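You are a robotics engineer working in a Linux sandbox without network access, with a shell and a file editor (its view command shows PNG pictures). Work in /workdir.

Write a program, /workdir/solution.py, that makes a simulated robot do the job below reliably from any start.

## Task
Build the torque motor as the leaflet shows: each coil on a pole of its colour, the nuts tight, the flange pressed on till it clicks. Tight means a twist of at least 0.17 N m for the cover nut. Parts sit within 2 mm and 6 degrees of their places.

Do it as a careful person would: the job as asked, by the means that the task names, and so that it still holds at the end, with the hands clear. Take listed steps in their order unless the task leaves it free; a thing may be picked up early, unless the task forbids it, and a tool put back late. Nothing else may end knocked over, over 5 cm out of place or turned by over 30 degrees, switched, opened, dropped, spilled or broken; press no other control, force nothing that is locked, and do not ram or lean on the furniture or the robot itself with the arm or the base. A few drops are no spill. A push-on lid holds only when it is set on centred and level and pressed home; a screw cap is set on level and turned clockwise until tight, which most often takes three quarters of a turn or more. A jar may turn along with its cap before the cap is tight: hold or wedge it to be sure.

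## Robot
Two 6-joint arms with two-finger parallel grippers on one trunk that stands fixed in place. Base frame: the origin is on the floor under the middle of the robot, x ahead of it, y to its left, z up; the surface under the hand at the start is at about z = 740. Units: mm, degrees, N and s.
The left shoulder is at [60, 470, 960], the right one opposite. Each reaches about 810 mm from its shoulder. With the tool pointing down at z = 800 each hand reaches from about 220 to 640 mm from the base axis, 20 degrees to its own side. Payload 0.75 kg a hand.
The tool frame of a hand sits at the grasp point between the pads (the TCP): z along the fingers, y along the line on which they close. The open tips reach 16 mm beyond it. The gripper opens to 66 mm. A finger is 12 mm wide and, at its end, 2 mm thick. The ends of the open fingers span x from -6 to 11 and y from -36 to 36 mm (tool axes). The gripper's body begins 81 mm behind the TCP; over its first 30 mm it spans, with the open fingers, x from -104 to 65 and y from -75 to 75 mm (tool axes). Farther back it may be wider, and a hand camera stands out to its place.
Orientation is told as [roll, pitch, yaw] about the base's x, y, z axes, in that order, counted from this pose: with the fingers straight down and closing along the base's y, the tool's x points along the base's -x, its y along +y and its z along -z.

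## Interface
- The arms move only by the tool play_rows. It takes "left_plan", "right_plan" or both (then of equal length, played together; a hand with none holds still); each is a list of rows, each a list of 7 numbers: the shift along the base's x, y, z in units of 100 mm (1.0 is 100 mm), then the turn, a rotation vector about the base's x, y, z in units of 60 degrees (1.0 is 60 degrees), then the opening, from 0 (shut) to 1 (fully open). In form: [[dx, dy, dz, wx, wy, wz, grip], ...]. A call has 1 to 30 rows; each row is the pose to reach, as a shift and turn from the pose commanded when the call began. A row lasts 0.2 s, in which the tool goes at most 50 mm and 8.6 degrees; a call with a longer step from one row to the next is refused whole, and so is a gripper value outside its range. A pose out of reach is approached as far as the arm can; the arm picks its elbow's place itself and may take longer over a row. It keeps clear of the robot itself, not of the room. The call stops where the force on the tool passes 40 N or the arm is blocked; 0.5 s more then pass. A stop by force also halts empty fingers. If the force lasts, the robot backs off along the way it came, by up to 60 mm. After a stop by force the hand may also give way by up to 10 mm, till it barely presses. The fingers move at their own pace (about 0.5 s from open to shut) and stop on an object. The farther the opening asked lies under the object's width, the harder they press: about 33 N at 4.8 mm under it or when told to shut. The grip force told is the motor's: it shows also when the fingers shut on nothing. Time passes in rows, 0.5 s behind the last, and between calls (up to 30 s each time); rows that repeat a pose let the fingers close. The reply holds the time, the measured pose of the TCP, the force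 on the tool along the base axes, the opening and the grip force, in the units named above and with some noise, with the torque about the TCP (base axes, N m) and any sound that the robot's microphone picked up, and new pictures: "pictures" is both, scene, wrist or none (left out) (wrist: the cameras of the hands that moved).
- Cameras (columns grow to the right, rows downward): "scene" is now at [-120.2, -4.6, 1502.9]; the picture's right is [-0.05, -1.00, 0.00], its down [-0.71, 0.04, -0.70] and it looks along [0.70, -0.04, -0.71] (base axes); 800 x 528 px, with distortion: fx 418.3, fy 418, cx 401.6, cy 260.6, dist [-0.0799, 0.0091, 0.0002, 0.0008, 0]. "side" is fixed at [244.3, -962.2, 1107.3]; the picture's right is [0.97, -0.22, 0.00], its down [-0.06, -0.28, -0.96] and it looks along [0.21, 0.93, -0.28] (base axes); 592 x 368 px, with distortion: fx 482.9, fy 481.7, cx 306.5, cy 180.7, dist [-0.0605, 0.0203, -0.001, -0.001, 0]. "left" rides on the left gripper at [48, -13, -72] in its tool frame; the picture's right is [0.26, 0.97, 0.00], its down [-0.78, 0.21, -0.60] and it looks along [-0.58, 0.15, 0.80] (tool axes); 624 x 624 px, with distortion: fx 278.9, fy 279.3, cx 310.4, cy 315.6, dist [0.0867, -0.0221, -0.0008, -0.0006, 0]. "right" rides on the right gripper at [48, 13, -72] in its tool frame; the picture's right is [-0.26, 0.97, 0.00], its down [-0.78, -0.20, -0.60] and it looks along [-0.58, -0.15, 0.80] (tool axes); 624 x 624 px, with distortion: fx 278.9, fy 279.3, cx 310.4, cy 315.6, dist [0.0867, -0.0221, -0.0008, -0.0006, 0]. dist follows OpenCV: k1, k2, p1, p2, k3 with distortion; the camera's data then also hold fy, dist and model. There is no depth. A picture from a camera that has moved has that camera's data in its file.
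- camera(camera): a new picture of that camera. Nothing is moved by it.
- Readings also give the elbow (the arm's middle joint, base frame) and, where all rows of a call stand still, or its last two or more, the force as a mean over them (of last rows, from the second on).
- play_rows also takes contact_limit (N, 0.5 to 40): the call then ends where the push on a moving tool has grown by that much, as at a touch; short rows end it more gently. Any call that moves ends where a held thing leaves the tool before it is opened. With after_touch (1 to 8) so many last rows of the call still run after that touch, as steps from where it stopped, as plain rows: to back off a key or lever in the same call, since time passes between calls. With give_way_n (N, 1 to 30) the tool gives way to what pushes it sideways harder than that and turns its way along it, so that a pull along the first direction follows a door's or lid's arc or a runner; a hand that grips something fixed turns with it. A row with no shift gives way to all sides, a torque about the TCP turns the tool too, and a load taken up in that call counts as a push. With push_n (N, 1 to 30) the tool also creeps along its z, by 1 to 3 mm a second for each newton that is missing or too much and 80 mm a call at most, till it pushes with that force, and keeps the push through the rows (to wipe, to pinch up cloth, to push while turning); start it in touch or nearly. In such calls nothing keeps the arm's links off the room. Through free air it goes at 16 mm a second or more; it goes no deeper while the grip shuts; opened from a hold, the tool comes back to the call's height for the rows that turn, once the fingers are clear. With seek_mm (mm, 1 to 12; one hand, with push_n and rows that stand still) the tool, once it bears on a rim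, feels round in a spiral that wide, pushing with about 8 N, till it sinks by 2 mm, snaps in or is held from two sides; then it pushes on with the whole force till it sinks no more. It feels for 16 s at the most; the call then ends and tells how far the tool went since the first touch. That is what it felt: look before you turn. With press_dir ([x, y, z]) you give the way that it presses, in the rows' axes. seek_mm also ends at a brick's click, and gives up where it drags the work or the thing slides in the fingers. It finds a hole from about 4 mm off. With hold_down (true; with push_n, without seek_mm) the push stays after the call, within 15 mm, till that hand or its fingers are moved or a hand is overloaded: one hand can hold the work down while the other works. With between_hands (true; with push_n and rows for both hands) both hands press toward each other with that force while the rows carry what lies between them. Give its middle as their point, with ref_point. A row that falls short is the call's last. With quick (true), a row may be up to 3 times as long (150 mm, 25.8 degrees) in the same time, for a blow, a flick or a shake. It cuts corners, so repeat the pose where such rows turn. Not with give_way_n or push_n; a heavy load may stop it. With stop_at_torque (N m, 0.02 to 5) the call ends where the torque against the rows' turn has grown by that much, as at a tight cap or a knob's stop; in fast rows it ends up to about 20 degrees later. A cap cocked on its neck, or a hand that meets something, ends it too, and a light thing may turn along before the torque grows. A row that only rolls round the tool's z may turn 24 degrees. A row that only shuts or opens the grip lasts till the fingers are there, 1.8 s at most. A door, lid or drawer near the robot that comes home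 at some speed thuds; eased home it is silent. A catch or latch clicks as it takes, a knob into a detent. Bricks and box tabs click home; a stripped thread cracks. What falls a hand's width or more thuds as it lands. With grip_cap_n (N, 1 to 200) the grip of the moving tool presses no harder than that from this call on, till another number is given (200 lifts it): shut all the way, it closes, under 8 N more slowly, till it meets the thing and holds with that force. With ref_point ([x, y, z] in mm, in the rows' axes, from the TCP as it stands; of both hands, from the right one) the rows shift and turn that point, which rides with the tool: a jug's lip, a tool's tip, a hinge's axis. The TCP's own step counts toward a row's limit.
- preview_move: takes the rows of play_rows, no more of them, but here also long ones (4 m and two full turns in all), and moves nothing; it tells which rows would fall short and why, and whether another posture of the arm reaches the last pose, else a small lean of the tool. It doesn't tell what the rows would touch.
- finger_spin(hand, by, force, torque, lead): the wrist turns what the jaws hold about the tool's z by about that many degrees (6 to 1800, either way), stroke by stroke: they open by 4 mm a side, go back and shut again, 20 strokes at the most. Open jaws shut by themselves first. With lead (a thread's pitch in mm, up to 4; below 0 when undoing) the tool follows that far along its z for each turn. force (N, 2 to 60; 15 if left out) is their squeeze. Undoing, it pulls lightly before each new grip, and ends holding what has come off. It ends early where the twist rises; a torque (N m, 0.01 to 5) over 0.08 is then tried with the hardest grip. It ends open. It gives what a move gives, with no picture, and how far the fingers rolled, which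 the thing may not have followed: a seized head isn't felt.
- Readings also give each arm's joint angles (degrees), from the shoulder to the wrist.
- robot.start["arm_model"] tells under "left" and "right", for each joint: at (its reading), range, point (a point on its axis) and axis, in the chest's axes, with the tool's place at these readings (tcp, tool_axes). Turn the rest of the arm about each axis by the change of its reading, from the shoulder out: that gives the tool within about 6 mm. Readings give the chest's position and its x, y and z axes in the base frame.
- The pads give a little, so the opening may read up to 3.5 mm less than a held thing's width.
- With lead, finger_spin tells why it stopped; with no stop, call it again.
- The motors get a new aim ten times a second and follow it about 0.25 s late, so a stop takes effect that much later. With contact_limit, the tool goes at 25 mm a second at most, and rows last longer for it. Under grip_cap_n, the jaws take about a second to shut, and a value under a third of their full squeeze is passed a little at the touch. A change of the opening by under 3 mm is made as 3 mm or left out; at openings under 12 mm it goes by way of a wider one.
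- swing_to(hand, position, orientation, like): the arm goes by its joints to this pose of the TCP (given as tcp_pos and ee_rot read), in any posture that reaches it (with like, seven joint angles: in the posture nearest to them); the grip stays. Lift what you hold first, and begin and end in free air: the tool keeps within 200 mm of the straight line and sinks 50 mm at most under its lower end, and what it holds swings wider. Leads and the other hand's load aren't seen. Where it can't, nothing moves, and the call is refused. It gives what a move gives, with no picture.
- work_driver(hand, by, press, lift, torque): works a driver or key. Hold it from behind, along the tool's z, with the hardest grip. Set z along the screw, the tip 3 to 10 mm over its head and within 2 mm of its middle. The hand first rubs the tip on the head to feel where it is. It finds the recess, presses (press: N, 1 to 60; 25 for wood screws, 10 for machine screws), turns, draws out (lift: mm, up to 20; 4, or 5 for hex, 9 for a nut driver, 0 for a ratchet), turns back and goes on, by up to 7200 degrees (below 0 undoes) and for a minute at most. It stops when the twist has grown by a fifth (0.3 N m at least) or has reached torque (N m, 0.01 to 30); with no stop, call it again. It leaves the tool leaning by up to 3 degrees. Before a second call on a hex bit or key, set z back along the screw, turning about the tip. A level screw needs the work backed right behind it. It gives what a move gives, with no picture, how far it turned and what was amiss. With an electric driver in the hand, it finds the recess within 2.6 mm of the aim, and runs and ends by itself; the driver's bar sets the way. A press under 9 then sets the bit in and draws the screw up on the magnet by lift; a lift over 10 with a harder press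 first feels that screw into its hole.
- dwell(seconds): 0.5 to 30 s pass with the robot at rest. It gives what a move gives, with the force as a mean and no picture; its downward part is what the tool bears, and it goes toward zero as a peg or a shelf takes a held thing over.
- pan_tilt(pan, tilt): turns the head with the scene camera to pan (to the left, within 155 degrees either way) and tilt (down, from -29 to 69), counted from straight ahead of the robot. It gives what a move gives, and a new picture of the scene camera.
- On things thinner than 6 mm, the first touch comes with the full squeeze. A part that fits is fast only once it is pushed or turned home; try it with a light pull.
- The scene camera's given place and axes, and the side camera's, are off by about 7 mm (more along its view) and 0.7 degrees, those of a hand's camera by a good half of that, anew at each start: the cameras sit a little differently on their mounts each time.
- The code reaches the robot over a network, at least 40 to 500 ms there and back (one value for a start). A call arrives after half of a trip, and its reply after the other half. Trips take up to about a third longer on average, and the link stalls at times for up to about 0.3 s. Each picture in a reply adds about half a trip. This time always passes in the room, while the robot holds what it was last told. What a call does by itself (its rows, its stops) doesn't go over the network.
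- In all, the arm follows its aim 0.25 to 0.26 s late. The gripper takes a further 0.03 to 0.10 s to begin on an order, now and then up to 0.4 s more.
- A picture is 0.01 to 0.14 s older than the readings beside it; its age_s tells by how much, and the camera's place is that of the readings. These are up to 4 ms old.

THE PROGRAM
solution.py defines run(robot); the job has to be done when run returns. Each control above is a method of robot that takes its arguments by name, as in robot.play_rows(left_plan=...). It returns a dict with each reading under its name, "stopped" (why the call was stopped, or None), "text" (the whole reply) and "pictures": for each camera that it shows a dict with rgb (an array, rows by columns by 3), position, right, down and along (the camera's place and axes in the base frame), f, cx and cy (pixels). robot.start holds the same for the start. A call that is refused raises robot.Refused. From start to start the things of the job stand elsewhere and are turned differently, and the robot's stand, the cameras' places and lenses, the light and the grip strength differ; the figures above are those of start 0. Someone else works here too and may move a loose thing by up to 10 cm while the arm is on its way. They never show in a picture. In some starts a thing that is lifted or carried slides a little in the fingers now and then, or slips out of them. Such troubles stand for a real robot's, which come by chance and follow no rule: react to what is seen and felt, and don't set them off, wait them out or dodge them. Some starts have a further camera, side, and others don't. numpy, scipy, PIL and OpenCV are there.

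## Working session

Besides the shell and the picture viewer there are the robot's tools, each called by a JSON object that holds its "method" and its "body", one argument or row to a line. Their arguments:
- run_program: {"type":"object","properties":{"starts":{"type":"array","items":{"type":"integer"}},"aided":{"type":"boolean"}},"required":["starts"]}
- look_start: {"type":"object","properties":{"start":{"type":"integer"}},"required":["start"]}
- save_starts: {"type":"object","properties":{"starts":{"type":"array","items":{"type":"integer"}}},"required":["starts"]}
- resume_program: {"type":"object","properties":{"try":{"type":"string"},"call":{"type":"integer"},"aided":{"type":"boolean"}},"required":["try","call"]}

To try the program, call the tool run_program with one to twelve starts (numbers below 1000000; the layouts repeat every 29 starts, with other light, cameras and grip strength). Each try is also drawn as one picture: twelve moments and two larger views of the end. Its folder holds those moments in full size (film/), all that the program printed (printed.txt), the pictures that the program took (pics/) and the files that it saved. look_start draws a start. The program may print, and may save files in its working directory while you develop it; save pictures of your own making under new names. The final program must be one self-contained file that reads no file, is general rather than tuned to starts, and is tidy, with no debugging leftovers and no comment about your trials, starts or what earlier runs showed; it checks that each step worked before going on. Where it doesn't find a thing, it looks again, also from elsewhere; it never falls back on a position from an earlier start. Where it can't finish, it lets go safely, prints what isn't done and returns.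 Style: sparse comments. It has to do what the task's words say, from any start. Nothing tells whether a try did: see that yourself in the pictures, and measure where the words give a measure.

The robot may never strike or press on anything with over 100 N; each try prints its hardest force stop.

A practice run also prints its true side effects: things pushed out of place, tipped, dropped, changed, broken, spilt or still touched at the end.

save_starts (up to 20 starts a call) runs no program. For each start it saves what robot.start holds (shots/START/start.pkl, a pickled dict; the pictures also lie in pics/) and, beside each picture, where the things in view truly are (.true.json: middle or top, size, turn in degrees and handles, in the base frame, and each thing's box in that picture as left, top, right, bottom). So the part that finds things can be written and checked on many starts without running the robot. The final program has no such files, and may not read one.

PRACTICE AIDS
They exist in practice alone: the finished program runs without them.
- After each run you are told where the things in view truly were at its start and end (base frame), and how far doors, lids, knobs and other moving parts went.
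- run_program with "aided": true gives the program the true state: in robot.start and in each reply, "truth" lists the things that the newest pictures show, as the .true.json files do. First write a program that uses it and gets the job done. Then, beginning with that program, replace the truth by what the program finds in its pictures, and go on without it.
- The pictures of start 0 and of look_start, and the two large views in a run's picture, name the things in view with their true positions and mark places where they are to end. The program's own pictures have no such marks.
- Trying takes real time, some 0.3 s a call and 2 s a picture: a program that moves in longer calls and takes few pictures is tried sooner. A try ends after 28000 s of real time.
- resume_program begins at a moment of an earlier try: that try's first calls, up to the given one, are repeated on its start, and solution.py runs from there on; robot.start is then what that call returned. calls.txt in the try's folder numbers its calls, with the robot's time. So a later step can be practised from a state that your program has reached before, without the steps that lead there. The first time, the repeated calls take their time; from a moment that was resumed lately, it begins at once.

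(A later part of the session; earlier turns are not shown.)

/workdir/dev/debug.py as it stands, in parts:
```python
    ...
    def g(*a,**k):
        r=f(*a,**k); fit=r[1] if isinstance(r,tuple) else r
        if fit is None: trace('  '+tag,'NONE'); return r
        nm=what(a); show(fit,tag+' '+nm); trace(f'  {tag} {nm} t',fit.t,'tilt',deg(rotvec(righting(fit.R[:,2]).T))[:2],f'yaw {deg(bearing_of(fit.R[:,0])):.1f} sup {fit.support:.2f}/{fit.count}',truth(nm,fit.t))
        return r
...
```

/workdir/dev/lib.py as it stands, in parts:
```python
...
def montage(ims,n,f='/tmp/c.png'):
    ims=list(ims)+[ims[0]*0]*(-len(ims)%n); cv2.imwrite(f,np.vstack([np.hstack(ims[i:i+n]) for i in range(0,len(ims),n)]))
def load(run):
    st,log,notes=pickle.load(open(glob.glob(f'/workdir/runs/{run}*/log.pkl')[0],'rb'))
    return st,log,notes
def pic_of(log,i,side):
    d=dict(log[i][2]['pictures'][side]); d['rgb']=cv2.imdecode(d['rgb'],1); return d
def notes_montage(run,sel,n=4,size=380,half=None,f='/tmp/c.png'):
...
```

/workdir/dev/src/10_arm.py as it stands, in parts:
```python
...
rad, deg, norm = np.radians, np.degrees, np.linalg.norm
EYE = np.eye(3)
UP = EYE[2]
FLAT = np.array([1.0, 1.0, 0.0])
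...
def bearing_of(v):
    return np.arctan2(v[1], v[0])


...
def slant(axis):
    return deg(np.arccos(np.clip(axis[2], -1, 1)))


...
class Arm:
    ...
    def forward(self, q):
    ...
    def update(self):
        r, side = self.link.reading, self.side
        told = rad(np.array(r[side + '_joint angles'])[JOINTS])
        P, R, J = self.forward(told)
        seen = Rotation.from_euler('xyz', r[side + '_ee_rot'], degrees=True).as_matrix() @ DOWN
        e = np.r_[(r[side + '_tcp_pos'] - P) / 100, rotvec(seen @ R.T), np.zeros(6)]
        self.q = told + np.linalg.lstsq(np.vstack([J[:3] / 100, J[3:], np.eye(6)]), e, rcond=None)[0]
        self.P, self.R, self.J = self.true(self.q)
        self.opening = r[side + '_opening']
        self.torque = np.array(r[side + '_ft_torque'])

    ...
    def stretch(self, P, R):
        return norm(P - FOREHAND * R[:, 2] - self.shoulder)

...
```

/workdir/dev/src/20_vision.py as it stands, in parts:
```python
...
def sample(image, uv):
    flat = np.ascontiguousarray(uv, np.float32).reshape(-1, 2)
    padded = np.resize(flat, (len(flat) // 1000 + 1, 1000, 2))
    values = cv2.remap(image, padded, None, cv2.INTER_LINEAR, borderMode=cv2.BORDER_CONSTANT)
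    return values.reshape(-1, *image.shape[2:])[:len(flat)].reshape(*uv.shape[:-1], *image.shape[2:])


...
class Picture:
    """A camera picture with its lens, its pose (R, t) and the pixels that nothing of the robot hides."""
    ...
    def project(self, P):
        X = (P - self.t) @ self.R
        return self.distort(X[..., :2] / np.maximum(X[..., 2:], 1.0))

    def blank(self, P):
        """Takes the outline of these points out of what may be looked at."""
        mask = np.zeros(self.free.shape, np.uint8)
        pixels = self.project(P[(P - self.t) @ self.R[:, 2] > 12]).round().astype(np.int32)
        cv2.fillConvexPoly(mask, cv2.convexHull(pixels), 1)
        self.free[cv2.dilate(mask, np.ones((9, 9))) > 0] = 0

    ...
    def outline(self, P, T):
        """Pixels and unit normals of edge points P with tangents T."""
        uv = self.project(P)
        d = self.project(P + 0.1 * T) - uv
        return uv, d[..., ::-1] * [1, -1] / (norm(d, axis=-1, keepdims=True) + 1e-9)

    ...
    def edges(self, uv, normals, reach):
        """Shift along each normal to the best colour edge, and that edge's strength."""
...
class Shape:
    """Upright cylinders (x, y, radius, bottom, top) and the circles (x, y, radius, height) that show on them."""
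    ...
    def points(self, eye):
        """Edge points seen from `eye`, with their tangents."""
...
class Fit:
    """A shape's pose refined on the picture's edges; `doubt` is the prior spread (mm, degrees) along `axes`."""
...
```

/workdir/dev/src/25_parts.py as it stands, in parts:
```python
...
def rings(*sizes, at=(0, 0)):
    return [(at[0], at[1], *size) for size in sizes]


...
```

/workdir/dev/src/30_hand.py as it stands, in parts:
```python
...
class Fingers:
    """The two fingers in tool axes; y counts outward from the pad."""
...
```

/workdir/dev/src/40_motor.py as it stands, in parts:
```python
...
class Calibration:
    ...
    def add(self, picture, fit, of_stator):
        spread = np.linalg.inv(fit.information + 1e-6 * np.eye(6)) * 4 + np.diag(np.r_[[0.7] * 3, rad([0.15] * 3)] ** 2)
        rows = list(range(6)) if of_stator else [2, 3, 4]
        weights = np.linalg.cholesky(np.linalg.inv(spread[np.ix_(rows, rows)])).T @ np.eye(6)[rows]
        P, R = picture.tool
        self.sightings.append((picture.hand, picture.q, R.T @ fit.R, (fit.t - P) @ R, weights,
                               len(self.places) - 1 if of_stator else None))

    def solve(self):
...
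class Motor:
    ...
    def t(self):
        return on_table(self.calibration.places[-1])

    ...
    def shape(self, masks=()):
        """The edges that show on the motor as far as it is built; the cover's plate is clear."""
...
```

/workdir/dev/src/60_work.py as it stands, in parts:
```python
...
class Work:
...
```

```bash
cd /workdir; grep -e rolled -e STOPPED -e stroke runs/019_start7/out.txt | cut -c1-170 | head -48
```

```text
[338 464s] stroke left 0.0 [ 69.48 -86.52]
[346 487s] rolled 156 [-0.23  0.17  2.14] 23.6 [0.03 0.06 0.01] -0.01 ([415.0, 35.0, 817.0], 168.0, 1)
[349 499s] rolled 311 [-0.56 -0.35  3.32] 23.6 [0.02 0.06 0.05] -0.05 ([415.0, 35.0, 816.0], 12.0, 0)
[352 511s] rolled 467 [-0.01 -0.38  3.1 ] 23.6 [ 0.3  -0.11  0.05] -0.05 ([415.0, 35.0, 816.0], -143.0, 0)
[355 524s] rolled 623 [ 0.58 -0.46  3.68] 23.6 [-0.38 -0.13  0.09] -0.09 ([415.0, 35.0, 815.0], 61.0, 0)
[358 535s] rolled 778 [ 0.11 -0.59  4.29] 23.5 [-0.24 -0.11  0.08] -0.08 ([415.0, 35.0, 815.0], -94.0, 0)
[361 547s] rolled 934 [-0.37 -0.58  4.23] 23.6 [0.05 0.23 0.09] -0.09 ([415.0, 35.0, 814.0], 110.0, 0)
[364 560s] rolled 1089 [ 0.14 -0.64  3.7 ] 23.5 [-0.4  -0.36  0.02] -0.02 ([415.0, 35.0, 814.0], -46.0, 0)
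[367 572s] rolled 1244 [ 0.56 -0.22  4.58] 24.0 [ 0.23 -0.12  0.06] -0.06 ([415.0, 35.0, 813.0], 160.0, 0)
[370 584s] rolled 1400 [ 0.76 -0.21  3.89] 23.6 [-0.37 -0.19  0.09] -0.09 ([415.0, 35.0, 813.0], 5.0, 0)
[373 596s] rolled 1555 [ 0.43 -0.18  4.52] 23.8 [-0.16  0.05  0.11] -0.11 ([415.0, 34.0, 813.0], -150.0, 0)
[376 609s] rolled 1711 [-0.15 -0.41  5.2 ] 23.6 [-0.5  -0.22  0.12] -0.12 ([415.0, 34.0, 812.0], 56.0, 0)
[379 622s] rolled 1866 [ 0.84 -0.63  5.5 ] 23.6 [-0.44 -0.27  0.08] -0.08 ([415.0, 34.0, 812.0], -99.0, 0)
[382 633s] rolled 2022 [ 0.14 -0.46  6.31] 23.6 [-0.46 -0.21  0.08] -0.08 ([415.0, 34.0, 811.0], 105.0, 0)
[385 644s] rolled 2177 [-0.25 -0.43  5.82] 23.6 [-0.44 -0.21  0.08] -0.08 ([415.0, 34.0, 811.0], -50.0, 0)
[388 656s] rolled 2332 [-0.46 -0.3   6.79] 23.8 [-0.35 -0.34  0.25] -0.25 ([415.0, 34.0, 810.0], 155.0, 0)
[390 664s] STOPPED stopped in row 6 (left hand): the torque grew by the amount asked; the commanded pose is now the measured one
[391 664s] rolled 2354 [0.72 0.03 6.52] 23.6 [-0.31 -0.13 -0.25] 0.25 ([415.0, 34.0, 810.0], 145.0, 0)
[395 671s] rolled 2397 [-0.03 -0.33  4.54] 23.6 [ 0.14 -0.01  0.32] -0.32 ([415.0, 34.0, 810.0], 143.0, 0)
[397 676s] STOPPED stopped in row 4 (left hand): the torque grew by the amount asked; the commanded pose is now the measured one
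[398 676s] rolled 2402 [ 1.36 -0.15  6.81] 23.6 [ 0.23  0.25 -0.26] 0.26 ([415.0, 34.0, 810.0], 143.0, 0)
[401 680s] STOPPED stopped in row 5 (left hand): the torque grew by the amount asked; the commanded pose is now the measured one
[402 680s] rolled 2420 [ 0.44 -0.14  6.05] 23.6 [-0.35 -0.15 -0.17] 0.17 ([415.0, 34.0, 810.0], 143.0, 0)
[434 718s] stroke left 8.0 [ 61.33 -86.67]
[441 736s] rolled 148 [1.   0.81 1.22] 23.6 [-0.04 -0.54  0.1 ] -0.03 ([518.0, 99.0, 816.0], -85.0, 0)
[444 748s] rolled 295 [1.96 0.74 2.71] 23.6 [ 0.   -0.49  0.06] 0.01 ([518.0, 99.0, 816.0], 128.0, 0)
[447 762s] rolled 443 [2.39 1.06 3.94] 24.0 [ 0.02 -0.48  0.1 ] -0.04 ([518.0, 99.0, 815.0], -20.0, 0)
[450 774s] rolled 591 [2.18 1.05 3.  ] 23.6 [ 0.05 -0.42  0.09] -0.03 ([518.0, 100.0, 815.0], -167.0, 0)
[453 786s] rolled 738 [2.86 0.82 4.15] 23.5 [-0.04 -0.5   0.08] -0.02 ([518.0, 100.0, 814.0], 44.0, 0)
[456 799s] rolled 886 [2.94 0.78 4.3 ] 23.6 [-0.03 -0.29  0.07] -0.03 ([518.0, 100.0, 814.0], -101.0, 0)
[459 812s] rolled 1033 [3.99 0.72 4.88] 23.8 [-0.17 -0.53  0.12] -0.05 ([518.0, 100.0, 814.0], 110.0, 0)
[462 825s] rolled 1181 [2.9  1.01 5.06] 23.5 [-0.05 -0.61  0.08] -0.0 ([518.0, 100.0, 813.0], -37.0, 0)
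[465 838s] rolled 1328 [3.21 0.83 5.34] 23.6 [-0.04 -0.57  0.05] 0.02 ([518.0, 100.0, 813.0], 175.0, 0)
[468 851s] rolled 1476 [2.5  0.82 5.5 ] 24.0 [ 0.11 -0.27  0.07] -0.03 ([518.0, 100.0, 812.0], 28.0, 0)
[471 864s] rolled 1623 [2.68 0.93 4.75] 23.6 [ 0.2  -0.2   0.05] -0.02 ([518.0, 100.0, 812.0], -121.0, 0)
[474 877s] rolled 1771 [3.3  0.87 5.96] 23.6 [ 0.   -0.25  0.06] -0.03 ([518.0, 100.0, 812.0], 91.0, 0)
[477 889s] rolled 1918 [3.59 0.98 5.84] 23.6 [ 0.08 -0.41  0.08] -0.03 ([518.0, 100.0, 811.0], -54.0, 0)
[480 901s] rolled 2066 [4.34 0.77 6.34] 24.0 [-0.11 -0.25  0.08] -0.05 ([518.0, 100.0, 811.0], 158.0, 0)
[483 914s] rolled 2213 [1.72 1.04 7.01] 24.0 [-0.06 -0.44  0.29] -0.23 ([518.0, 100.0, 810.0], 26.0, 0)
[485 921s] STOPPED stopped in row 3 (left hand): the torque grew by the amount asked; the commanded pose is now the measured one
[486 921s] rolled 2215 [0.43 0.   6.49] 23.6 [-0.25 -0.21 -0.22] 0.17 ([518.0, 100.0, 810.0], 26.0, 0)
[489 926s] STOPPED stopped in row 4 (left hand): the torque grew by the amount asked; the commanded pose is now the measured one
[490 926s] rolled 2217 [0.3  1.62 8.03] 24.0 [-0.33 -0.23 -0.21] 0.16 ([518.0, 100.0, 810.0], 26.0, 0)
[494 932s] rolled 2259 [0.25 1.7  6.65] 23.6 [0.22 0.1  0.36] -0.34 ([518.0, 100.0, 810.0], 26.0, 0)
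[496 936s] STOPPED stopped in row 4 (left hand): the torque grew by the amount asked; the commanded pose is now the measured one
[497 936s] rolled 2266 [-0.17  1.44  5.6 ] 24.0 [-0.29 -0.2  -0.29] 0.25 ([518.0, 100.0, 810.0], 28.0, 0)
[527 979s] stroke left 0.0 [ 78.41 -89.59]
[535 1004s] rolled 167 [0.05 0.41 1.55] 23.6 [0.11 0.18 0.06] -0.06 ([410.0, 156.0, 816.0], 10.0, 0)
```

```bash
cd /workdir; for s in 2 13; do grep -A12 '===== magnet' runs/019_start$s/out.txt | cut -c1-200;  grep -B1 -A1 'line 1[0-9][0-9][0-9]' runs/019_start$s/out.txt | grep -v '[~^]' | tail -6; tail -1 runs/019_start$s/out.txt; done; grep -A200 '===== red' runs/019_start19/out.txt | grep -v -e sight -e settle| cut -c1-170 | head -70
```

```text
[305 590s] ===== magnet rotor
[305 590s]   plan magnet rotor left lean 16 take -60 give -40 cost 11.0 [332.53 -94.66] seat [0. 0. 0.] cpu 0.2
[307 596s]   locate magnet rotor t [332.3  -94.57 737.03] tilt [0.08 0.08] yaw 0.0 sup 0.91/330 ([328.0, -89.0, 761.0], -93.0, 0)
[307 596s]   plan magnet rotor left lean 16 take -60 give -40 cost 10.9 [332.3  -94.57] seat [0. 0. 0.] cpu 0.2
[309 599s]   settle 0.9 1 [ 0.33 -1.35  0.95] [ 0.03  0.   -0.03]
[311 602s]   settle 0.8 1 [-0.42  0.54 -0.98] [0.14 0.01 0.  ]
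[314 608s] STOPPED stopped in row 6 (left hand): the force on the tool passed its limit at 40 N (the readings are from after the stop); the commanded
Traceback (most recent call last):
  File "solution.py", line 1402, in run
    try: (globals().get('experiment') or _run)(robot)
         ~~~~~~~~~~~~~~~~~~~~~~~~~~~~~~~~~~~~~^^^^^^^
  File "solution.py", line 1317, in run
    Work(robot).build()
  File "solution.py", line 1397, in _stepped
    trace('=====',kind.name); snapshot(self); return _step(self,kind,*a,**k)
  File "solution.py", line 1297, in fit
    self.insert(move)
  File "solution.py", line 1222, in insert
    hand.travel(*hand.carrying(self.motor.at(move.seat + UP * (kind.peg + 8)), R), FLOOR)
[314 608s] real time 592 cpu 34 MB 338
[177 271s] ===== magnet rotor
[177 271s]   plan magnet rotor left lean 22 take -60 give -40 cost 12.7 [381.21 -86.45] seat [0. 0. 0.] cpu 0.2
[179 277s]   locate magnet rotor t [386.09 -86.64 737.23] tilt [0.27 0.01] yaw 0.0 sup 0.90/332 ([386.0, -79.0, 761.0], -50.0, 0)
[179 277s]   plan magnet rotor left lean 22 take -60 give -40 cost 12.7 [386.09 -86.64] seat [0. 0. 0.] cpu 0.2
[180 278s]   settle 0.6 0 [0.3  0.33 2.39] [-0.16  0.14  0.09]
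[186 284s]   settle 1.0 5 [ 0.76 -0.55  1.2 ] [0.12 0.02 0.09]
[189 288s] STOPPED stopped in row 5 (left hand): the force on the tool passed its limit at 40 N (the readings are from after the stop); the commanded
Traceback (most recent call last):
  File "solution.py", line 1402, in run
    try: (globals().get('experiment') or _run)(robot)
         ~~~~~~~~~~~~~~~~~~~~~~~~~~~~~~~~~~~~~^^^^^^^
  File "solution.py", line 1317, in run
    Work(robot).build()
  File "solution.py", line 1397, in _stepped
    trace('=====',kind.name); snapshot(self); return _step(self,kind,*a,**k)
  File "solution.py", line 1297, in fit
    self.insert(move)
  File "solution.py", line 1222, in insert
    hand.travel(*hand.carrying(self.motor.at(move.seat + UP * (kind.peg + 8)), R), FLOOR)
[189 288s] real time 311 cpu 16 MB 338
[31 60s] ===== red coil
[33 66s]   map + [('red coil', 569, 37), ('red coil', 582, -24), ('cover nut', 491, 9)] - []
[33 66s]   plan red coil right lean 34 take 60 give 0 cost 19.9 [582.26 -23.51] seat [46.  0.  0.] cpu 0.3
[35 70s]   locate red coil t [582.3  -22.45 740.6 ] tilt [-0.29  0.47] yaw -0.0 sup 0.92/152 ([591.0, -27.0, 752.0], -149.0, 0)
[35 70s]   plan red coil right lean 40 take 60 give 50 cost 20.0 [582.3  -22.45] seat [-46.   0.   0.] cpu 0.2
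[41 82s]   held red coil t [ 472.64 -201.1   788.89] tilt [0.24 0.33] yaw -9.7 sup 0.62/109 ([479.0, -205.0, 801.0], -159.0, 0)
[44 84s] over [ 0.08 -0.92 43.52]
[45 85s] in [-0.1  -1.   40.14]
[46 86s] in [ 0.19 -0.7  37.71]
[47 87s] down [ 0.23 -0.93 30.17]
[48 88s] down [ 0.3  -0.57 23.26]
[49 89s] down [ 0.31 -1.31 15.74]
[53 94s] measured red coil [ 0.69 -1.06 -0.42] 1.1 0.81
[53 94s] ===== red coil
[53 94s]   plan red coil left lean 40 take -40 give -50 cost 21.5 [568.68  37.32] seat [46.  0.  0.] cpu 1.0
[56 105s]   locate red coil t [568.94  37.33 739.75] tilt [0.03 0.02] yaw 0.0 sup 0.90/151 ([577.0, 33.0, 752.0], -144.0, 0)
[56 105s]   plan red coil left lean 40 take -40 give -50 cost 20.5 [568.94  37.33] seat [46.  0.  0.] cpu 0.1
[63 115s]   held red coil t [ 459.97 -108.41  791.54] tilt [-0.44 -0.46] yaw -10.3 sup 0.59/107 ([468.0, -113.0, 803.0], -154.0, 0)
[65 117s] over [-0.51  0.16 42.84]
[66 118s] in [-0.69 -0.14 41.87]
[67 119s] in [-0.64 -0.18 41.66]
[69 121s]   held red coil t [ 461.3  -110.58  792.43] tilt [-0.22  0.08] yaw -10.1 sup 0.59/108 ([469.0, -116.0, 803.0], -154.0, 0)
[72 124s] over [-0.67 -0.03 42.96]
[73 125s] in [-0.44  0.08 40.97]
[74 125s] in [-0.41  0.06 40.78]
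[76 127s]   held red coil t [ 461.1  -108.87  791.21] tilt [ 0.3  -0.24] yaw -10.2 sup 0.63/107 ([469.0, -114.0, 802.0], -154.0, 0)
[80 131s] over [-0.09 -0.48 42.82]
[81 132s] in [ 0.34 -0.1  40.96]
[82 133s] in [ 0.18 -0.11 40.85]
[84 135s]   held red coil t [ 460.77 -109.09  788.91] tilt [-0.07  0.49] yaw -10.4 sup 0.61/109 ([469.0, -114.0, 800.0], -153.0, 1)
[86 137s] over [ 0.22 -0.55 42.4 ]
[87 138s] in [ 0.67  0.13 40.  ]
[88 138s] in [ 0.55  0.24 39.89]
[90 140s]   held red coil t [ 460.09 -108.69  789.84] tilt [0.18 0.13] yaw -10.5 sup 0.64/109 ([468.0, -114.0, 801.0], -154.0, 1)
[96 146s] over [-1.63  0.01 43.16]
[97 147s] in [-1.76 -0.21 41.73]
[98 148s] in [-2.55 -1.33 41.44]
[100 150s]   held red coil t [ 460.45 -109.65  790.36] tilt [0.19 0.24] yaw -10.4 sup 0.61/109 ([469.0, -115.0, 801.0], -153.0, 1)
[102 152s] over [-0.26  0.81 43.44]
[103 152s] in [-0.33  0.79 41.16]
[104 153s] in [-0.32  0.71 40.97]
[106 155s]   held red coil t [ 459.54 -108.76  786.21] tilt [0.57 0.49] yaw -10.3 sup 0.58/109 ([468.0, -114.0, 797.0], -153.0, 1)
[108 157s] over [-0.77 -1.59 43.85]
[109 158s] in [-1.17 -1.8  41.84]
[110 159s] in [-1.48 -1.95 41.83]
[111 160s] TROUBLE Trouble the red coil did not go on
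Traceback (most recent call last):
  File "solution.py", line 1402, in run
    try: (globals().get('experiment') or _run)(robot)
         ~~~~~~~~~~~~~~~~~~~~~~~~~~~~~~~~~~~~~^^^^^^^
  File "solution.py", line 1317, in run
    Work(robot).build()
    ~~~~~~~~~~~~~~~~~^^
  File "solution.py", line 1312, in build
    self.fit(kind)
    ~~~~~~~~^^^^^^
  File "solution.py", line 1397, in _stepped
    trace('=====',kind.name); snapshot(self); return _step(self,kind,*a,**k)
                                                     ~~~~~^^^^^^^^^^^^^^^^^^
  File "solution.py", line 1297, in fit
    self.insert(move)
    ~~~~~~~~~~~^^^^^^
  File "solution.py", line 1228, in insert
    raise Trouble(f'the {kind.name} did not go on')
<run_path>.Trouble: the red coil did not go on
[111 160s] real time 180 cpu 11 MB 338
```

View /workdir/runs/019_start2/film.png

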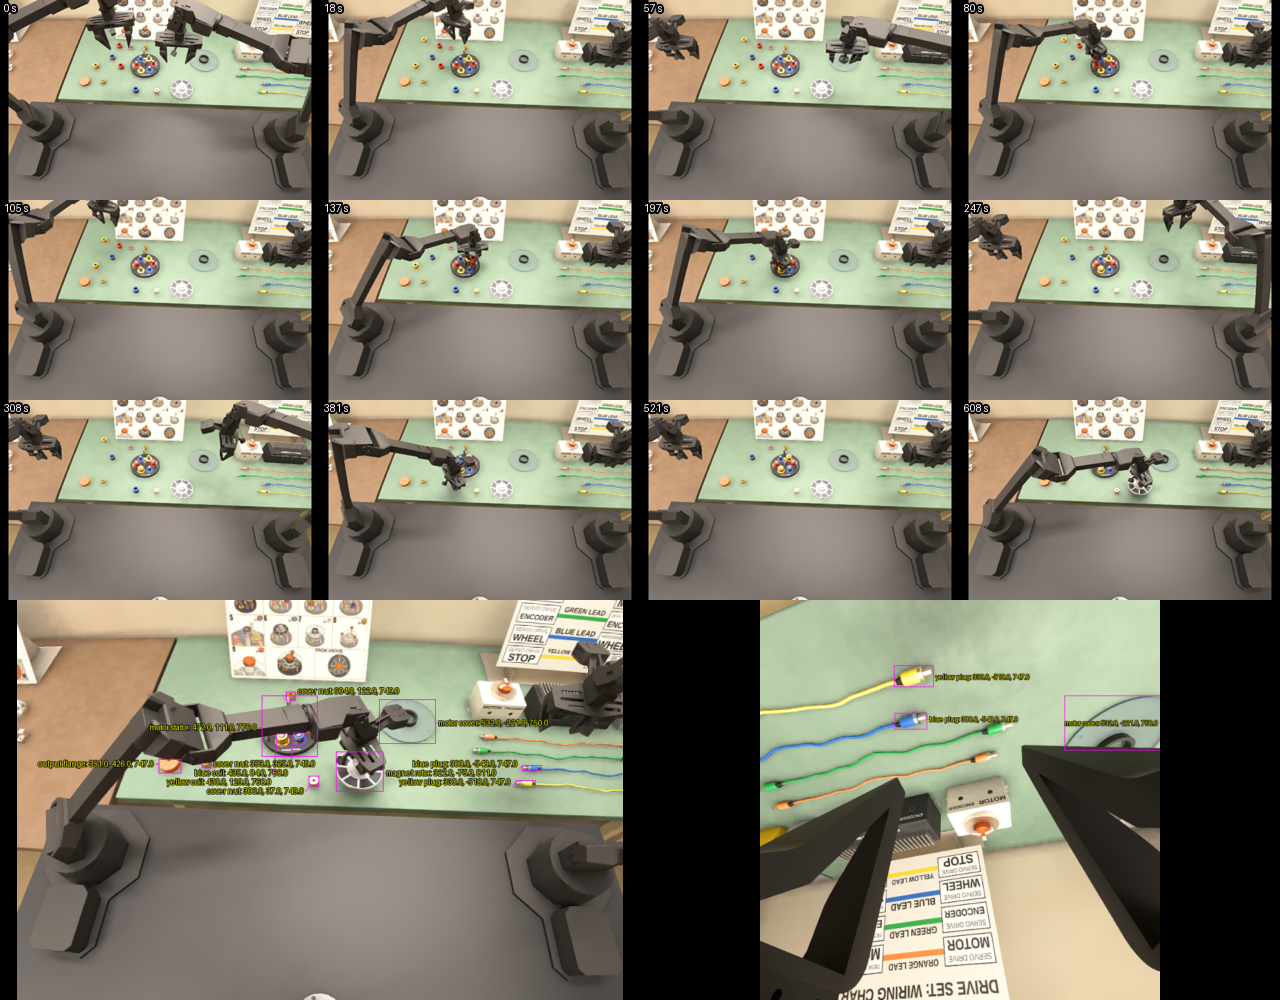

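```bash
cd /workdir; cat > /tmp/a.py <<'E'
exec(open('/workdir/dev/lib.py').read())
import types
for run in ('019_start2','019_start13'):
    st,log,notes=load(run); w=Work(types.SimpleNamespace(start=st)); h=w.hands[0]
    for name,kw,r,arms in log[-6:]:
        q=arms[0][0]; P,R,J=h.forward(q)
        print(name,len(kw.get('left_plan',[])),r['left_tcp_pos'],r['left_force'],r['left_ft_torque'],deg(q).round(1),round(h.stretch(P,R)), np.linalg.svd(J[:3,:3])[1].round())
    print(np.array(log[-1][1]['left_plan'])[:8]*[100,100,100,60,60,60,1])
# force magnitude vs stretch in free air
rows=[]
for run in ('019_start2','019_start13','019_start7','019_start19'):
    st,log,notes=load(run); w=Work(types.SimpleNamespace(start=st))
    for name,kw,r,arms in log:
        for k,h in enumerate(w.hands):
            if h.side+'_plan' in kw and r[h.side+'_tcp_pos'][2]>840:
                P,R,J=h.forward(arms[k][0]); rows.append((h.stretch(P,R),norm(r[h.side+'_force'])))
rows=np.array(rows)
for a,b in zip([200,400,500,550,570,580,590,595],[400,500,550,570,580,590,595,610]):
    m=(rows[:,0]>=a)&(rows[:,0]<b); print(a,b,m.sum(),np.percentile(rows[m,1],[50,90,100]) if m.any() else '')
E
python /tmp/a.py; grep -n -e '=====' -e TROUBLE -e 'map' runs/019_start2/out.txt | cut -c1-260
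```

```text
play_rows 1 [324.7, -94.8, 801.3] [-2.9, 7.6, 2.4] [-0.3, -0.21, -0.07] [67.5 57.1 48.6 -9.6 60.1  4.3] 574 [761. 623. 152.]
play_rows 5 [322.7, -94.5, 768.4] [2.9, -6.2, 3.3] [0.39, 0.01, 0.04] [67.5 59.5 50.2 -9.5 55.7  4.5] 571 [773. 622. 153.]
play_rows 1 [323.0, -93.2, 766.3] [-6.7, 17.9, 3.0] [-0.36, -0.02, -0.03] [67.5 59.7 50.2 -9.7 55.9  4.5] 571 [772. 621. 153.]
play_rows 1 [323.1, -93.2, 766.3] [1.4, -2.7, 5.8] [0.17, 0.44, 0.01] [67.5 59.7 50.2 -9.8 55.8  4.5] 571 [772. 621. 153.]
play_rows 4 [322.7, -92.5, 787.0] [0.8, -4.1, -12.0] [-0.24, -0.22, -0.07] [67.6 57.9 49.6 -9.5 58.7  4. ] 572 [763. 621. 153.]
play_rows 14 [321.0, -78.8, 816.3] [-6.8, 18.3, -3.6] [0.47, 0.01, 0.02] [67.4 56.5 45.9 -9.3 68.8  3.4] 578 [734. 607. 151.]
[[ -1.14   1.6   17.38   0.36   0.2    0.02   0.  ]
 [ -1.14   3.18  38.66   0.35   0.13   0.39   0.  ]
 [ -1.16   4.8   59.92   0.33   0.07   0.79   0.  ]
 [ -1.23   6.46  81.15   0.31   0.04   1.24   0.  ]
 [ 28.09  31.5   76.89   0.76   0.24   3.89   0.  ]
 [ 54.55  56.86  76.4    0.81   0.3    6.48   0.  ]
 [ 78.53  84.22  75.58   0.86   0.37   9.08   0.  ]
 [ 99.86 113.33  74.41   0.89   0.46  11.69   0.  ]]
play_rows 1 [386.2, -80.1, 768.9] [4.2, -6.6, -0.7] [-0.06, 0.0, -0.02] [60.3 59.3 51.5 -4.3 48.5 -1.4] 569 [795. 639. 151.]
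play_rows 1 [386.2, -79.7, 768.8] [-2.7, 5.2, -0.8] [-0.34, -0.19, -0.04] [60.3 59.3 51.5 -4.3 48.8 -1.1] 569 [794. 639. 151.]
play_rows 1 [386.1, -79.6, 768.9] [-2.5, 4.2, -0.4] [-0.28, -0.15, -0.03] [60.3 59.3 51.4 -4.3 48.8 -1. ] 569 [794. 639. 151.]
play_rows 1 [385.7, -79.5, 768.8] [-1.8, 3.1, -0.5] [-0.37, -0.46, 0.06] [60.3 59.3 51.4 -4.  48.9 -1.6] 569 [794. 639. 151.]
play_rows 3 [383.4, -75.0, 770.6] [6.5, -10.6, -19.7] [-0.34, -0.15, -0.07] [60.3 59.3 50.7 -4.  51.7 -1.8] 570 [786. 634. 152.]
play_rows 16 [378.8, -65.2, 777.3] [3.0, -5.1, 0.3] [0.33, 0.23, -0.04] [60.3 59.2 48.7 -4.  57.9 -1.8] 574 [769. 623. 152.]
[[-2.46  4.59 -3.62  1.77  0.98  0.11  0.  ]
 [-2.79  5.92 16.67  1.78  0.94  0.29  0.  ]
 [-3.12  7.26 36.96  1.79  0.91  0.48  0.  ]
 [-3.46  8.62 57.24  1.79  0.88  0.69  0.  ]
 [-3.81  9.99 77.52  1.78  0.86  0.92  0.  ]
 [15.85 37.88 73.92  2.    1.06  2.99  0.  ]
 [32.51 66.08 73.84  1.83  1.08  5.26  0.  ]
 [46.08 96.13 73.04  1.66  1.09  7.54  0.  ]]
200 400 77 [11.84 13.48 16.25]
400 500 65 [13.07 16.38 18.62]
500 550 58 [17.43 22.34 31.2 ]
550 570 24 [23.85 26.52 29.01]
570 580 68 [13.09 27.15 33.25]
580 590 52 [18.03 27.85 30.94]
590 595 4 [18.45 30.81 31.21]
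595 610 0 
6:[17 34s]   map + [('blue coil', 513, 281), ('yellow coil', 656, 353), ('yellow coil', 451, 365), ('blue coil', 295, 128), ('red coil', 449, 223), ('red coil', 608, 252), ('cover nut', 346, 305), ('output flange', 348, 408)] - []
10:[27 58s]   map + [('motor cover', 528, -222)] - []
11:[29 63s] ===== red coil
28:[49 95s] ===== red coil
30:[51 100s] TROUBLE Missing [607.92 252.3  740.  ]
31:[53 105s]   map + [('ball bearing', 615, 205), ('red coil', 620, 277), ('cover nut', 609, 119), ('yellow coil', 665, 380), ('blue coil', 525, 302)] - []
59:[91 158s] ===== yellow coil
61:[93 165s] TROUBLE Missing [450.86 365.42 740.  ]
62:[95 169s]   map + [('yellow coil', 459, 384), ('cover nut', 358, 320), ('output flange', 355, 423)] - ['cover nut', 'output flange']
78:[115 201s] ===== yellow coil
80:[118 211s] TROUBLE Missing [656.04 353.12 740.  ]
81:[120 216s]   map + [('red coil', 845, 253)] - []
82:[148 284s]   map + [('cover nut', 311, 32), ('magnet rotor', 333, -95)] - []
83:[150 289s]   map + [('blue coil', 311, 139)] - ['blue coil']
99:[192 367s] ===== blue coil
117:[213 402s] ===== blue coil
119:[215 410s] TROUBLE Missing [513.07 281.16 740.  ]
135:[285 559s] ===== ball bearing
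152:[305 590s] ===== magnet rotor
170:    trace('=====',kind.name); snapshot(self); return _step(self,kind,*a,**k)
```

```bash
cd /workdir; cat > /tmp/a.py <<'E'
exec(open('/workdir/dev/lib.py').read())
notes_montage('019_start7',lambda i,t:t.startswith('held') and i in(41,79,101,109,139,147),n=3,size=420,f='/tmp/c1.png')
notes_montage('019_start19',lambda i,t:t.startswith('held') and i in(41,63,84),n=3,size=420,f='/tmp/c2.png')
cv2.imwrite('/tmp/c.png',np.vstack([cv2.imread('/tmp/c1.png'),cv2.imread('/tmp/c2.png')]))
E
python /tmp/a.py
```

```text
(no output)
```

View /tmp/c.png

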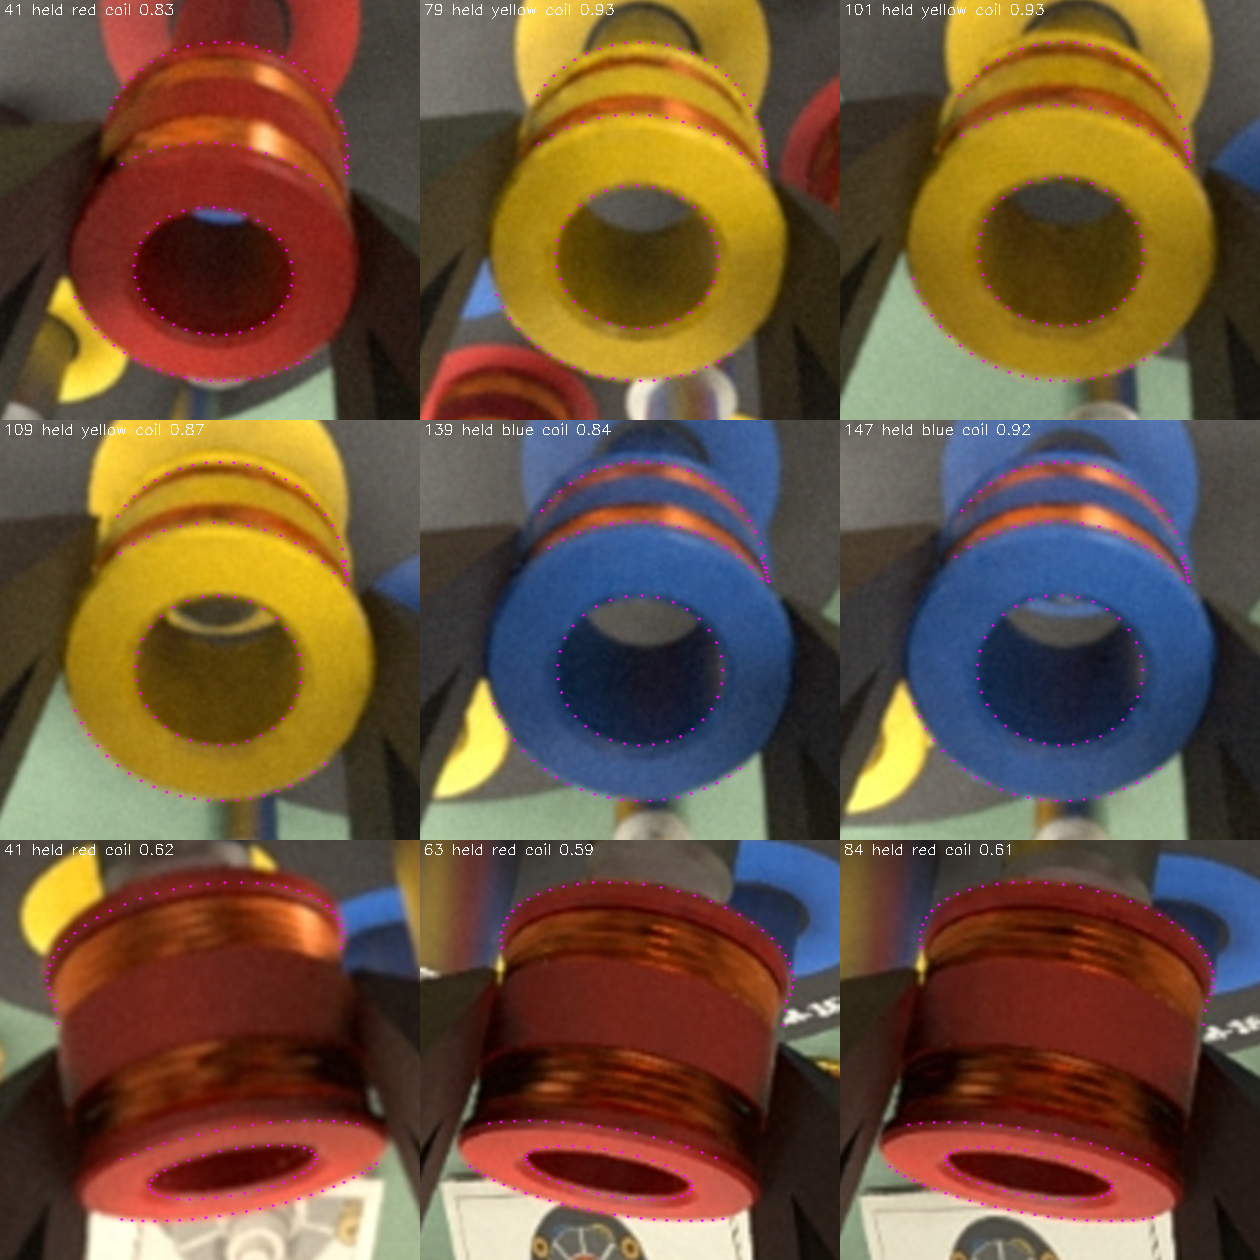

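```bash
cd /workdir; cat > dev/geo2.py <<'E'
exec(open('/workdir/dev/lib.py').read())
def views(runs,sel):
    for run in runs:
        st,log,notes=load(run)
        for i,tag,idx,u,R,t,pR,pt,sup in notes:
            if idx is None or not sel(tag): continue
            p=Picture(pic_of(log,*idx)); r=log[idx[0]][2]
            import types
            if not hasattr(views,'w') or views.run!=run: views.w=Work(types.SimpleNamespace(start=st)); views.run=run
            h=views.w.hands[idx[1]=='right']; p.R,p.t=h.mount; Fingers(r[idx[1]+'_opening']).blank(p); p.R,p.t=pR,pt
            yield run,i,tag,p,R,t,r
def bundle(items,circles,solids,free,n=6,sp=1.0,masks=()):
    """items: [pic,R,t]; circles [[r,z]]; free: mask same shape. joint refinement"""
    circles=np.array(circles,float); free=np.array(free,bool)
    for it in range(n):
        H=np.eye(circles.size)*1.0; g=np.zeros(circles.size); cnt=np.zeros(len(circles)); good=np.zeros(len(circles))
        for item in items:
            p,R,t=item; shape=Shape(rings(*solids),rings(*map(tuple,circles)),sp,rings(*masks))
            f=Fit(p,shape,R,t,[1,1,1,1,1,.01],reaches=(3,2) if it==0 else (2,2)); item[1],item[2]=f.R,f.t; R,t=f.R,f.t
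            rows=[];res=[];ws=[]
            for k,(r,z) in enumerate(circles):
                sh=Shape((),rings((r,z)),sp,shape.masks); P0,T0=sh.points((p.t-t)@R)
                if len(P0)<3: continue
                P=P0@R.T+t; uv,nr=p.outline(P,T0@R.T); fr=sample(p.free,uv)>.99
                if fr.sum()<3: continue
                P,P0,uv,nr=P[fr],P0[fr],uv[fr],nr[fr]; s,strength=p.edges(uv,nr,2)
                mv=np.stack([((p.project(P+.05*e)-uv)*nr).sum(1)/.05 for e in EYE],1)
                J=np.zeros((len(P),6+circles.size)); J[:,:6]=np.c_[mv,np.cross(P-t,mv)]
                J[:,6+2*k]=(mv*((P0*FLAT/r)@R.T)).sum(1); J[:,7+2*k]=mv@R[:,2]
                rows.append(J);res.append(s);ws.append(np.clip(strength/4-.4,0,1)/(1+(s/.8)**2)**2); cnt[k]+=len(s); good[k]+=((abs(s)<.8)&(strength>2.5)).sum()
            J=np.vstack(rows);s=np.concatenate(res);w=np.concatenate(ws); A=J.T@(J*w[:,None]); b=J.T@(w*s); A[:6,:6]+=np.diag([.1]*3+[300]*3)
            K=np.linalg.solve(A[:6,:6],A[:6,6:]); H+=A[6:,6:]-A[:6,6:].T@K; g+=b[6:]-K.T@b[:6]
        m=free.ravel(); d=np.zeros(circles.size); d[m]=np.linalg.solve(H[np.ix_(m,m)],g[m]); circles+=d.reshape(-1,2)*1.5
    print(np.c_[circles,good/np.maximum(cnt,1),cnt]); return circles
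E
cat > /tmp/a.py <<'E'
exec(open('/workdir/dev/geo2.py').read())
runs=['019_start2','019_start7','019_start13','019_start19']
items=[]
for run,i,tag,p,R,t,r in views(runs,lambda t:t.startswith('locate') and 'coil' in t):
    p.rgb=None; items.append([p,R,t])
    if len(items)>20: break
zs=np.arange(-2,26,.25); prof=np.zeros(len(zs))
for p,R,t in items:
    a=bearing_of((p.t-t)@R)+rad(np.arange(-40,41,8)); P=np.stack([np.outer(np.cos(a),np.ones(len(zs)))*14.6,np.outer(np.sin(a),np.ones(len(zs)))*14.6,np.outer(np.ones(len(a)),zs)],-1)@R.T+t
    c=sample(p.lab,p.project(P)); prof+=norm(np.gradient(c,axis=1),axis=2).mean(0)
print(len(items)); print(' '.join(f'{z:.1f}:{v/len(items):.1f}' for z,v in zip(zs[::2],prof[::2])))
E
python /tmp/a.py
```

```text
20
-2.0:1.6 -1.5:1.8 -1.0:2.1 -0.5:2.4 0.0:2.8 0.5:2.7 1.0:2.3 1.5:1.9 2.0:1.3 2.5:1.1 3.0:1.5 3.5:2.0 4.0:2.1 4.5:1.9 5.0:1.7 5.5:1.3 6.0:1.0 6.5:0.6 7.0:0.8 7.5:1.3 8.0:1.9 8.5:2.0 9.0:1.7 9.5:1.3 10.0:1.0 10.5:0.7 11.0:0.5 11.5:0.4 12.0:0.3 12.5:0.2 13.0:0.3 13.5:0.4 14.0:0.5 14.5:0.7 15.0:1.1 15.5:1.6 16.0:2.1 16.5:2.5 17.0:2.2 17.5:1.9 18.0:1.4 18.5:1.1 19.0:0.8 19.5:0.9 20.0:1.5 20.5:2.2 21.0:2.8 21.5:3.4 22.0:3.4 22.5:3.0 23.0:2.8 23.5:2.2 24.0:1.5 24.5:1.1 25.0:0.8 25.5:0.6
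```

```bash
cd /workdir; cat > /tmp/a.py <<'E'
exec(open('/workdir/dev/geo2.py').read())
runs=['019_start2','019_start7','019_start13','019_start19']
items=[];seen=set()
for run,i,tag,p,R,t,r in views(runs,lambda t:t.split()[0] in('locate','held') and 'coil' in t):
    key=(run,tag)
    if key in seen and run!='019_start19': continue
    seen.add(key); p.rgb=None; p.grain=p.blurred=None; items.append([p,EYE,t])
print(len(items))
c=[(15,23.5),(8.15,23.2),(15,0.5),(14.6,3.6),(14.6,8.3),(14.6,16.3),(14.6,21)]
free=[(0,0),(1,1),(0,1),(0,1),(0,1),(0,1),(0,1)]
c=bundle(items,c,[(14.5,2,22)],free,masks=[(14.85,21.8,23.2),(14.85,0.5,2)],n=8)
print(np.array([slant(R[:,2]) for p,R,t in items]).round(1))
sh=Shape(rings((14.5,2,22)),rings(*map(tuple,c)),1.5,rings((14.85,21.8,23.2)))
montage([cut(p,cv2.resize(cv2.cvtColor(p.lab,cv2.COLOR_Lab2BGR),None,fx=1,fy=1)*255,t+12*UP,26,300) for p,R,t in items[:1]],1)
E
python /tmp/a.py
```

```text
28
[[  15.     23.5     0.9  2025.  ]
 [   8.11   23.04    0.      0.  ]
 [  15.      0.38    0.92 1242.  ]
 [  14.6     3.25    0.7  1122.  ]
 [  14.6     7.82    0.69  984.  ]
 [  14.6    16.29    0.73  843.  ]
 [  14.6    21.05    0.59  732.  ]]
[0.9 0.6 1.1 1.1 0.4 1.3 0.5 0.4 0.5 1.3 0.5 1.8 0.6 1.2 0.5 1.4 0.5 1.  0.6 1.  0.7 1.2 0.7 0.6 0.3 0.4 0.3 0.3]Traceback (most recent call last):
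  File "/tmp/a.py", line 14, in <module>
    montage([cut(p,cv2.resize(cv2.cvtColor(p.lab,cv2.COLOR_Lab2BGR),None,fx=1,fy=1)*255,t+12*UP,26,300) for p,R,t in items[:1]],1)
             ~~~^^^^^^^^^^^^^^^^^^^^^^^^^^^^^^^^^^^^^^^^^^^^^^^^^^^^^^^^^^^^^^^^^^^^^^^^^^^^^^^^^^^^^^^
  File "<string>", line 14, in cut
AttributeError: 'NoneType' object has no attribute 'shape'
```

```bash
cd /workdir; cat > /tmp/a.py <<'E'
exec(open('/workdir/dev/geo2.py').read())
runs=['019_start2','019_start7','019_start13','019_start19']
items=[];seen=set()
for run,i,tag,p,R,t,r in views(runs,lambda t:t.split()[0] in('locate','held') and 'coil' in t):
    key=(run,tag)
    if key in seen and run!='019_start19': continue
    seen.add(key); p.rgb=None; p.grain=p.blurred=None; items.append([p,EYE,t])
c=[(15,23.5),(8.15,23.2),(15,0.5),(14.6,3.3),(14.6,7.9),(14.6,16.3),(14.6,21)]
free=[(0,0),(1,1),(1,1),(1,1),(1,1),(1,1),(1,1)]
c=bundle(items,c,[(14.5,2,22)],free,masks=[(14.85,21.8,22.6),(14.85,0.5,2)],n=10)
print(np.array([slant(R[:,2]) for p,R,t in items]).round(1))
E
python /tmp/a.py
```

```text
[[  15.     23.5     0.91 2024.  ]
 [   8.11   23.      0.79 1400.  ]
 [  15.18    0.28    0.88 1285.  ]
 [  14.57    2.95    0.72 1123.  ]
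 [  14.57    7.56    0.7   985.  ]
 [  14.66   16.3     0.74  857.  ]
 [  14.27   20.65    0.      0.  ]]
[1.3 1.  1.5 1.4 1.2 2.9 0.9 1.  1.1 1.6 1.1 1.4 1.2 1.4 1.3 1.3 1.4 1.5 0.8 0.5 1.  1.3 0.8 0.7 0.4 0.5 0.4 0.7]
```

```bash
cd /workdir; cat > /tmp/b.py <<'E'
exec(open('/workdir/dev/lib.py').read())
import types
for run,k in (('019_start2',0),('019_start13',0),('019_start7',1)):
    st,log,notes=load(run); w=Work(types.SimpleNamespace(start=st)); h=w.hands[k]; s=h.side
    i0=[n[0] for n in notes if n[1]=='locate magnet rotor'][0]
    print(run)
    for name,kw,r,arms in log[i0+1:i0+11]:
        if s+'_plan' not in kw: continue
        q=arms[k][0]; P,R,J=h.forward(q)
        print(len(kw[s+'_plan']),np.array(kw[s+'_plan'][-1][:3])*100,r[s+'_tcp_pos'],r[s+'_force'],r[s+'_opening'],deg(q).round(1)[1:3],round(h.stretch(P,R)), {k:v for k,v in r.items() if 'allow' in k or k=='heard'})
E
python /tmp/b.py
```

```text
019_start2
1 [ 1.45 -0.23  1.87] [324.7, -94.8, 801.3] [-2.9, 7.6, 2.4] 54.0 [57.1 48.6] 574 {"left joints allow a turn about the tool's z of": [180.0, -170.0]}
5 [ -1.37   0.36 -35.25] [322.7, -94.5, 768.4] [2.9, -6.2, 3.3] 54.0 [59.5 50.2] 571 {"left joints allow a turn about the tool's z of": [180.0, -170.0]}
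1 [ 0.79 -1.14  1.78] [323.0, -93.2, 766.3] [-6.7, 17.9, 3.0] 54.0 [59.7 50.2] 571 {"left joints allow a turn about the tool's z of": [180.0, -170.0]}
1 [0. 0. 0.] [323.1, -93.2, 766.3] [1.4, -2.7, 5.8] 41.2 [59.7 50.2] 571 {"left joints allow a turn about the tool's z of": [180.0, -170.0]}
4 [ 4.09 -7.79 60.66] [322.7, -92.5, 787.0] [0.8, -4.1, -12.0] 41.2 [57.9 49.6] 572 {"left joints allow a turn about the tool's z of": [180.0, -170.0]}
14 [143.39 208.45  17.28] [321.0, -78.8, 816.3] [-6.8, 18.3, -3.6] 41.2 [56.5 45.9] 578 {"left joints allow a turn about the tool's z of": [170.0, -170.0]}
019_start13
5 [ -2.27  -1.86 -33.41] [386.1, -79.9, 769.8] [-11.0, 20.0, 5.9] 53.9 [59.3 51.3] 569 {"left joints allow a turn about the tool's z of": [170.0, -170.0]}
1 [0.96 0.2  9.35] [386.1, -81.4, 769.7] [0.8, -0.3, -1.2] 53.9 [59.3 51.3] 569 {"left joints allow a turn about the tool's z of": [170.0, -170.0]}
1 [-0.02  1.21 -0.53] [385.8, -80.4, 769.0] [5.9, -11.6, -1.6] 53.9 [59.3 51.5] 569 {"left joints allow a turn about the tool's z of": [170.0, -170.0]}
1 [ 0.16 -0.33 -0.16] [386.2, -80.1, 768.9] [4.2, -6.6, -0.7] 53.9 [59.3 51.5] 569 {"left joints allow a turn about the tool's z of": [170.0, -170.0]}
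1 [-0.53 -0.1  -0.24] [386.2, -79.7, 768.8] [-2.7, 5.2, -0.8] 53.9 [59.3 51.5] 569 {"left joints allow a turn about the tool's z of": [170.0, -170.0]}
1 [-0.13  0.27 -0.05] [386.1, -79.6, 768.9] [-2.5, 4.2, -0.4] 53.9 [59.3 51.4] 569 {"left joints allow a turn about the tool's z of": [170.0, -170.0]}
1 [0. 0. 0.] [385.7, -79.5, 768.8] [-1.8, 3.1, -0.5] 41.6 [59.3 51.4] 569 {"left joints allow a turn about the tool's z of": [170.0, -170.0]}
3 [ 4.6 -6.4 52.4] [383.4, -75.0, 770.6] [6.5, -10.6, -19.7] 41.6 [59.3 50.7] 570 {"left joints allow a turn about the tool's z of": [170.0, -170.0]}
16 [ 59.73 262.02  11.96] [378.8, -65.2, 777.3] [3.0, -5.1, 0.3] 41.6 [59.2 48.7] 574 {"left joints allow a turn about the tool's z of": [170.0, -170.0]}
019_start7
5 [  5.58   3.57 -29.58] [303.0, -184.7, 775.2] [-2.6, -1.3, 5.5] 53.6 [ 20.9 138.2] 270 {"right joints allow a turn about the tool's z of": [220.0, -20.0]}
1 [0. 0. 0.] [304.6, -184.3, 775.3] [0.1, -0.7, 7.0] 41.5 [ 21.  138.2] 270 {"right joints allow a turn about the tool's z of": [220.0, -20.0]}
3 [ 3.74  2.65 39.41] [304.5, -184.1, 800.3] [7.1, 4.7, -12.9] 41.5 [ 15.6 138.4] 269 {"right joints allow a turn about the tool's z of": [310.0, -40.0]}
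20 [142.31 272.85  46.07] [449.5, 89.2, 844.5] [-4.6, -7.5, 0.9] 41.5 [55.6 47.6] 575 {"right joints allow a turn about the tool's z of": [180.0, -160.0]}
1 [0. 0. 0.] [449.4, 89.3, 844.2] [-4.3, -7.4, 0.4] 41.5 [55.6 47.6] 575 {"right joints allow a turn about the tool's z of": [180.0, -160.0]}
1 [ 1.69  1.21 -3.93] [450.2, 89.9, 838.9] [-8.5, -11.1, -0.1] 41.5 [56.2 47.5] 575 {"right joints allow a turn about the tool's z of": [180.0, -160.0]}
1 [ 1.06  1.96 15.41] [451.4, 90.5, 839.4] [-2.5, -4.8, -5.4] 41.5 [56.2 47.5] 576 {"right joints allow a turn about the tool's z of": [180.0, -160.0]}
1 [-0.7  -0.56 -0.82] [451.2, 90.7, 839.5] [8.9, 13.0, -4.1] 41.5 [56.2 47.5] 576 {"right joints allow a turn about the tool's z of": [180.0, -160.0]}
1 [-0.06 -0.01  0.02] [449.8, 91.7, 839.7] [1.9, 3.6, -5.5] 41.5 [56.2 47.5] 576 {"right joints allow a turn about the tool's z of": [180.0, -160.0]}
1 [ 0.48 -0.41 -0.03] [450.8, 90.8, 839.7] [11.0, 13.1, -4.0] 41.5 [56.2 47.6] 575 {"right joints allow a turn about the tool's z of": [180.0, -160.0]}
```

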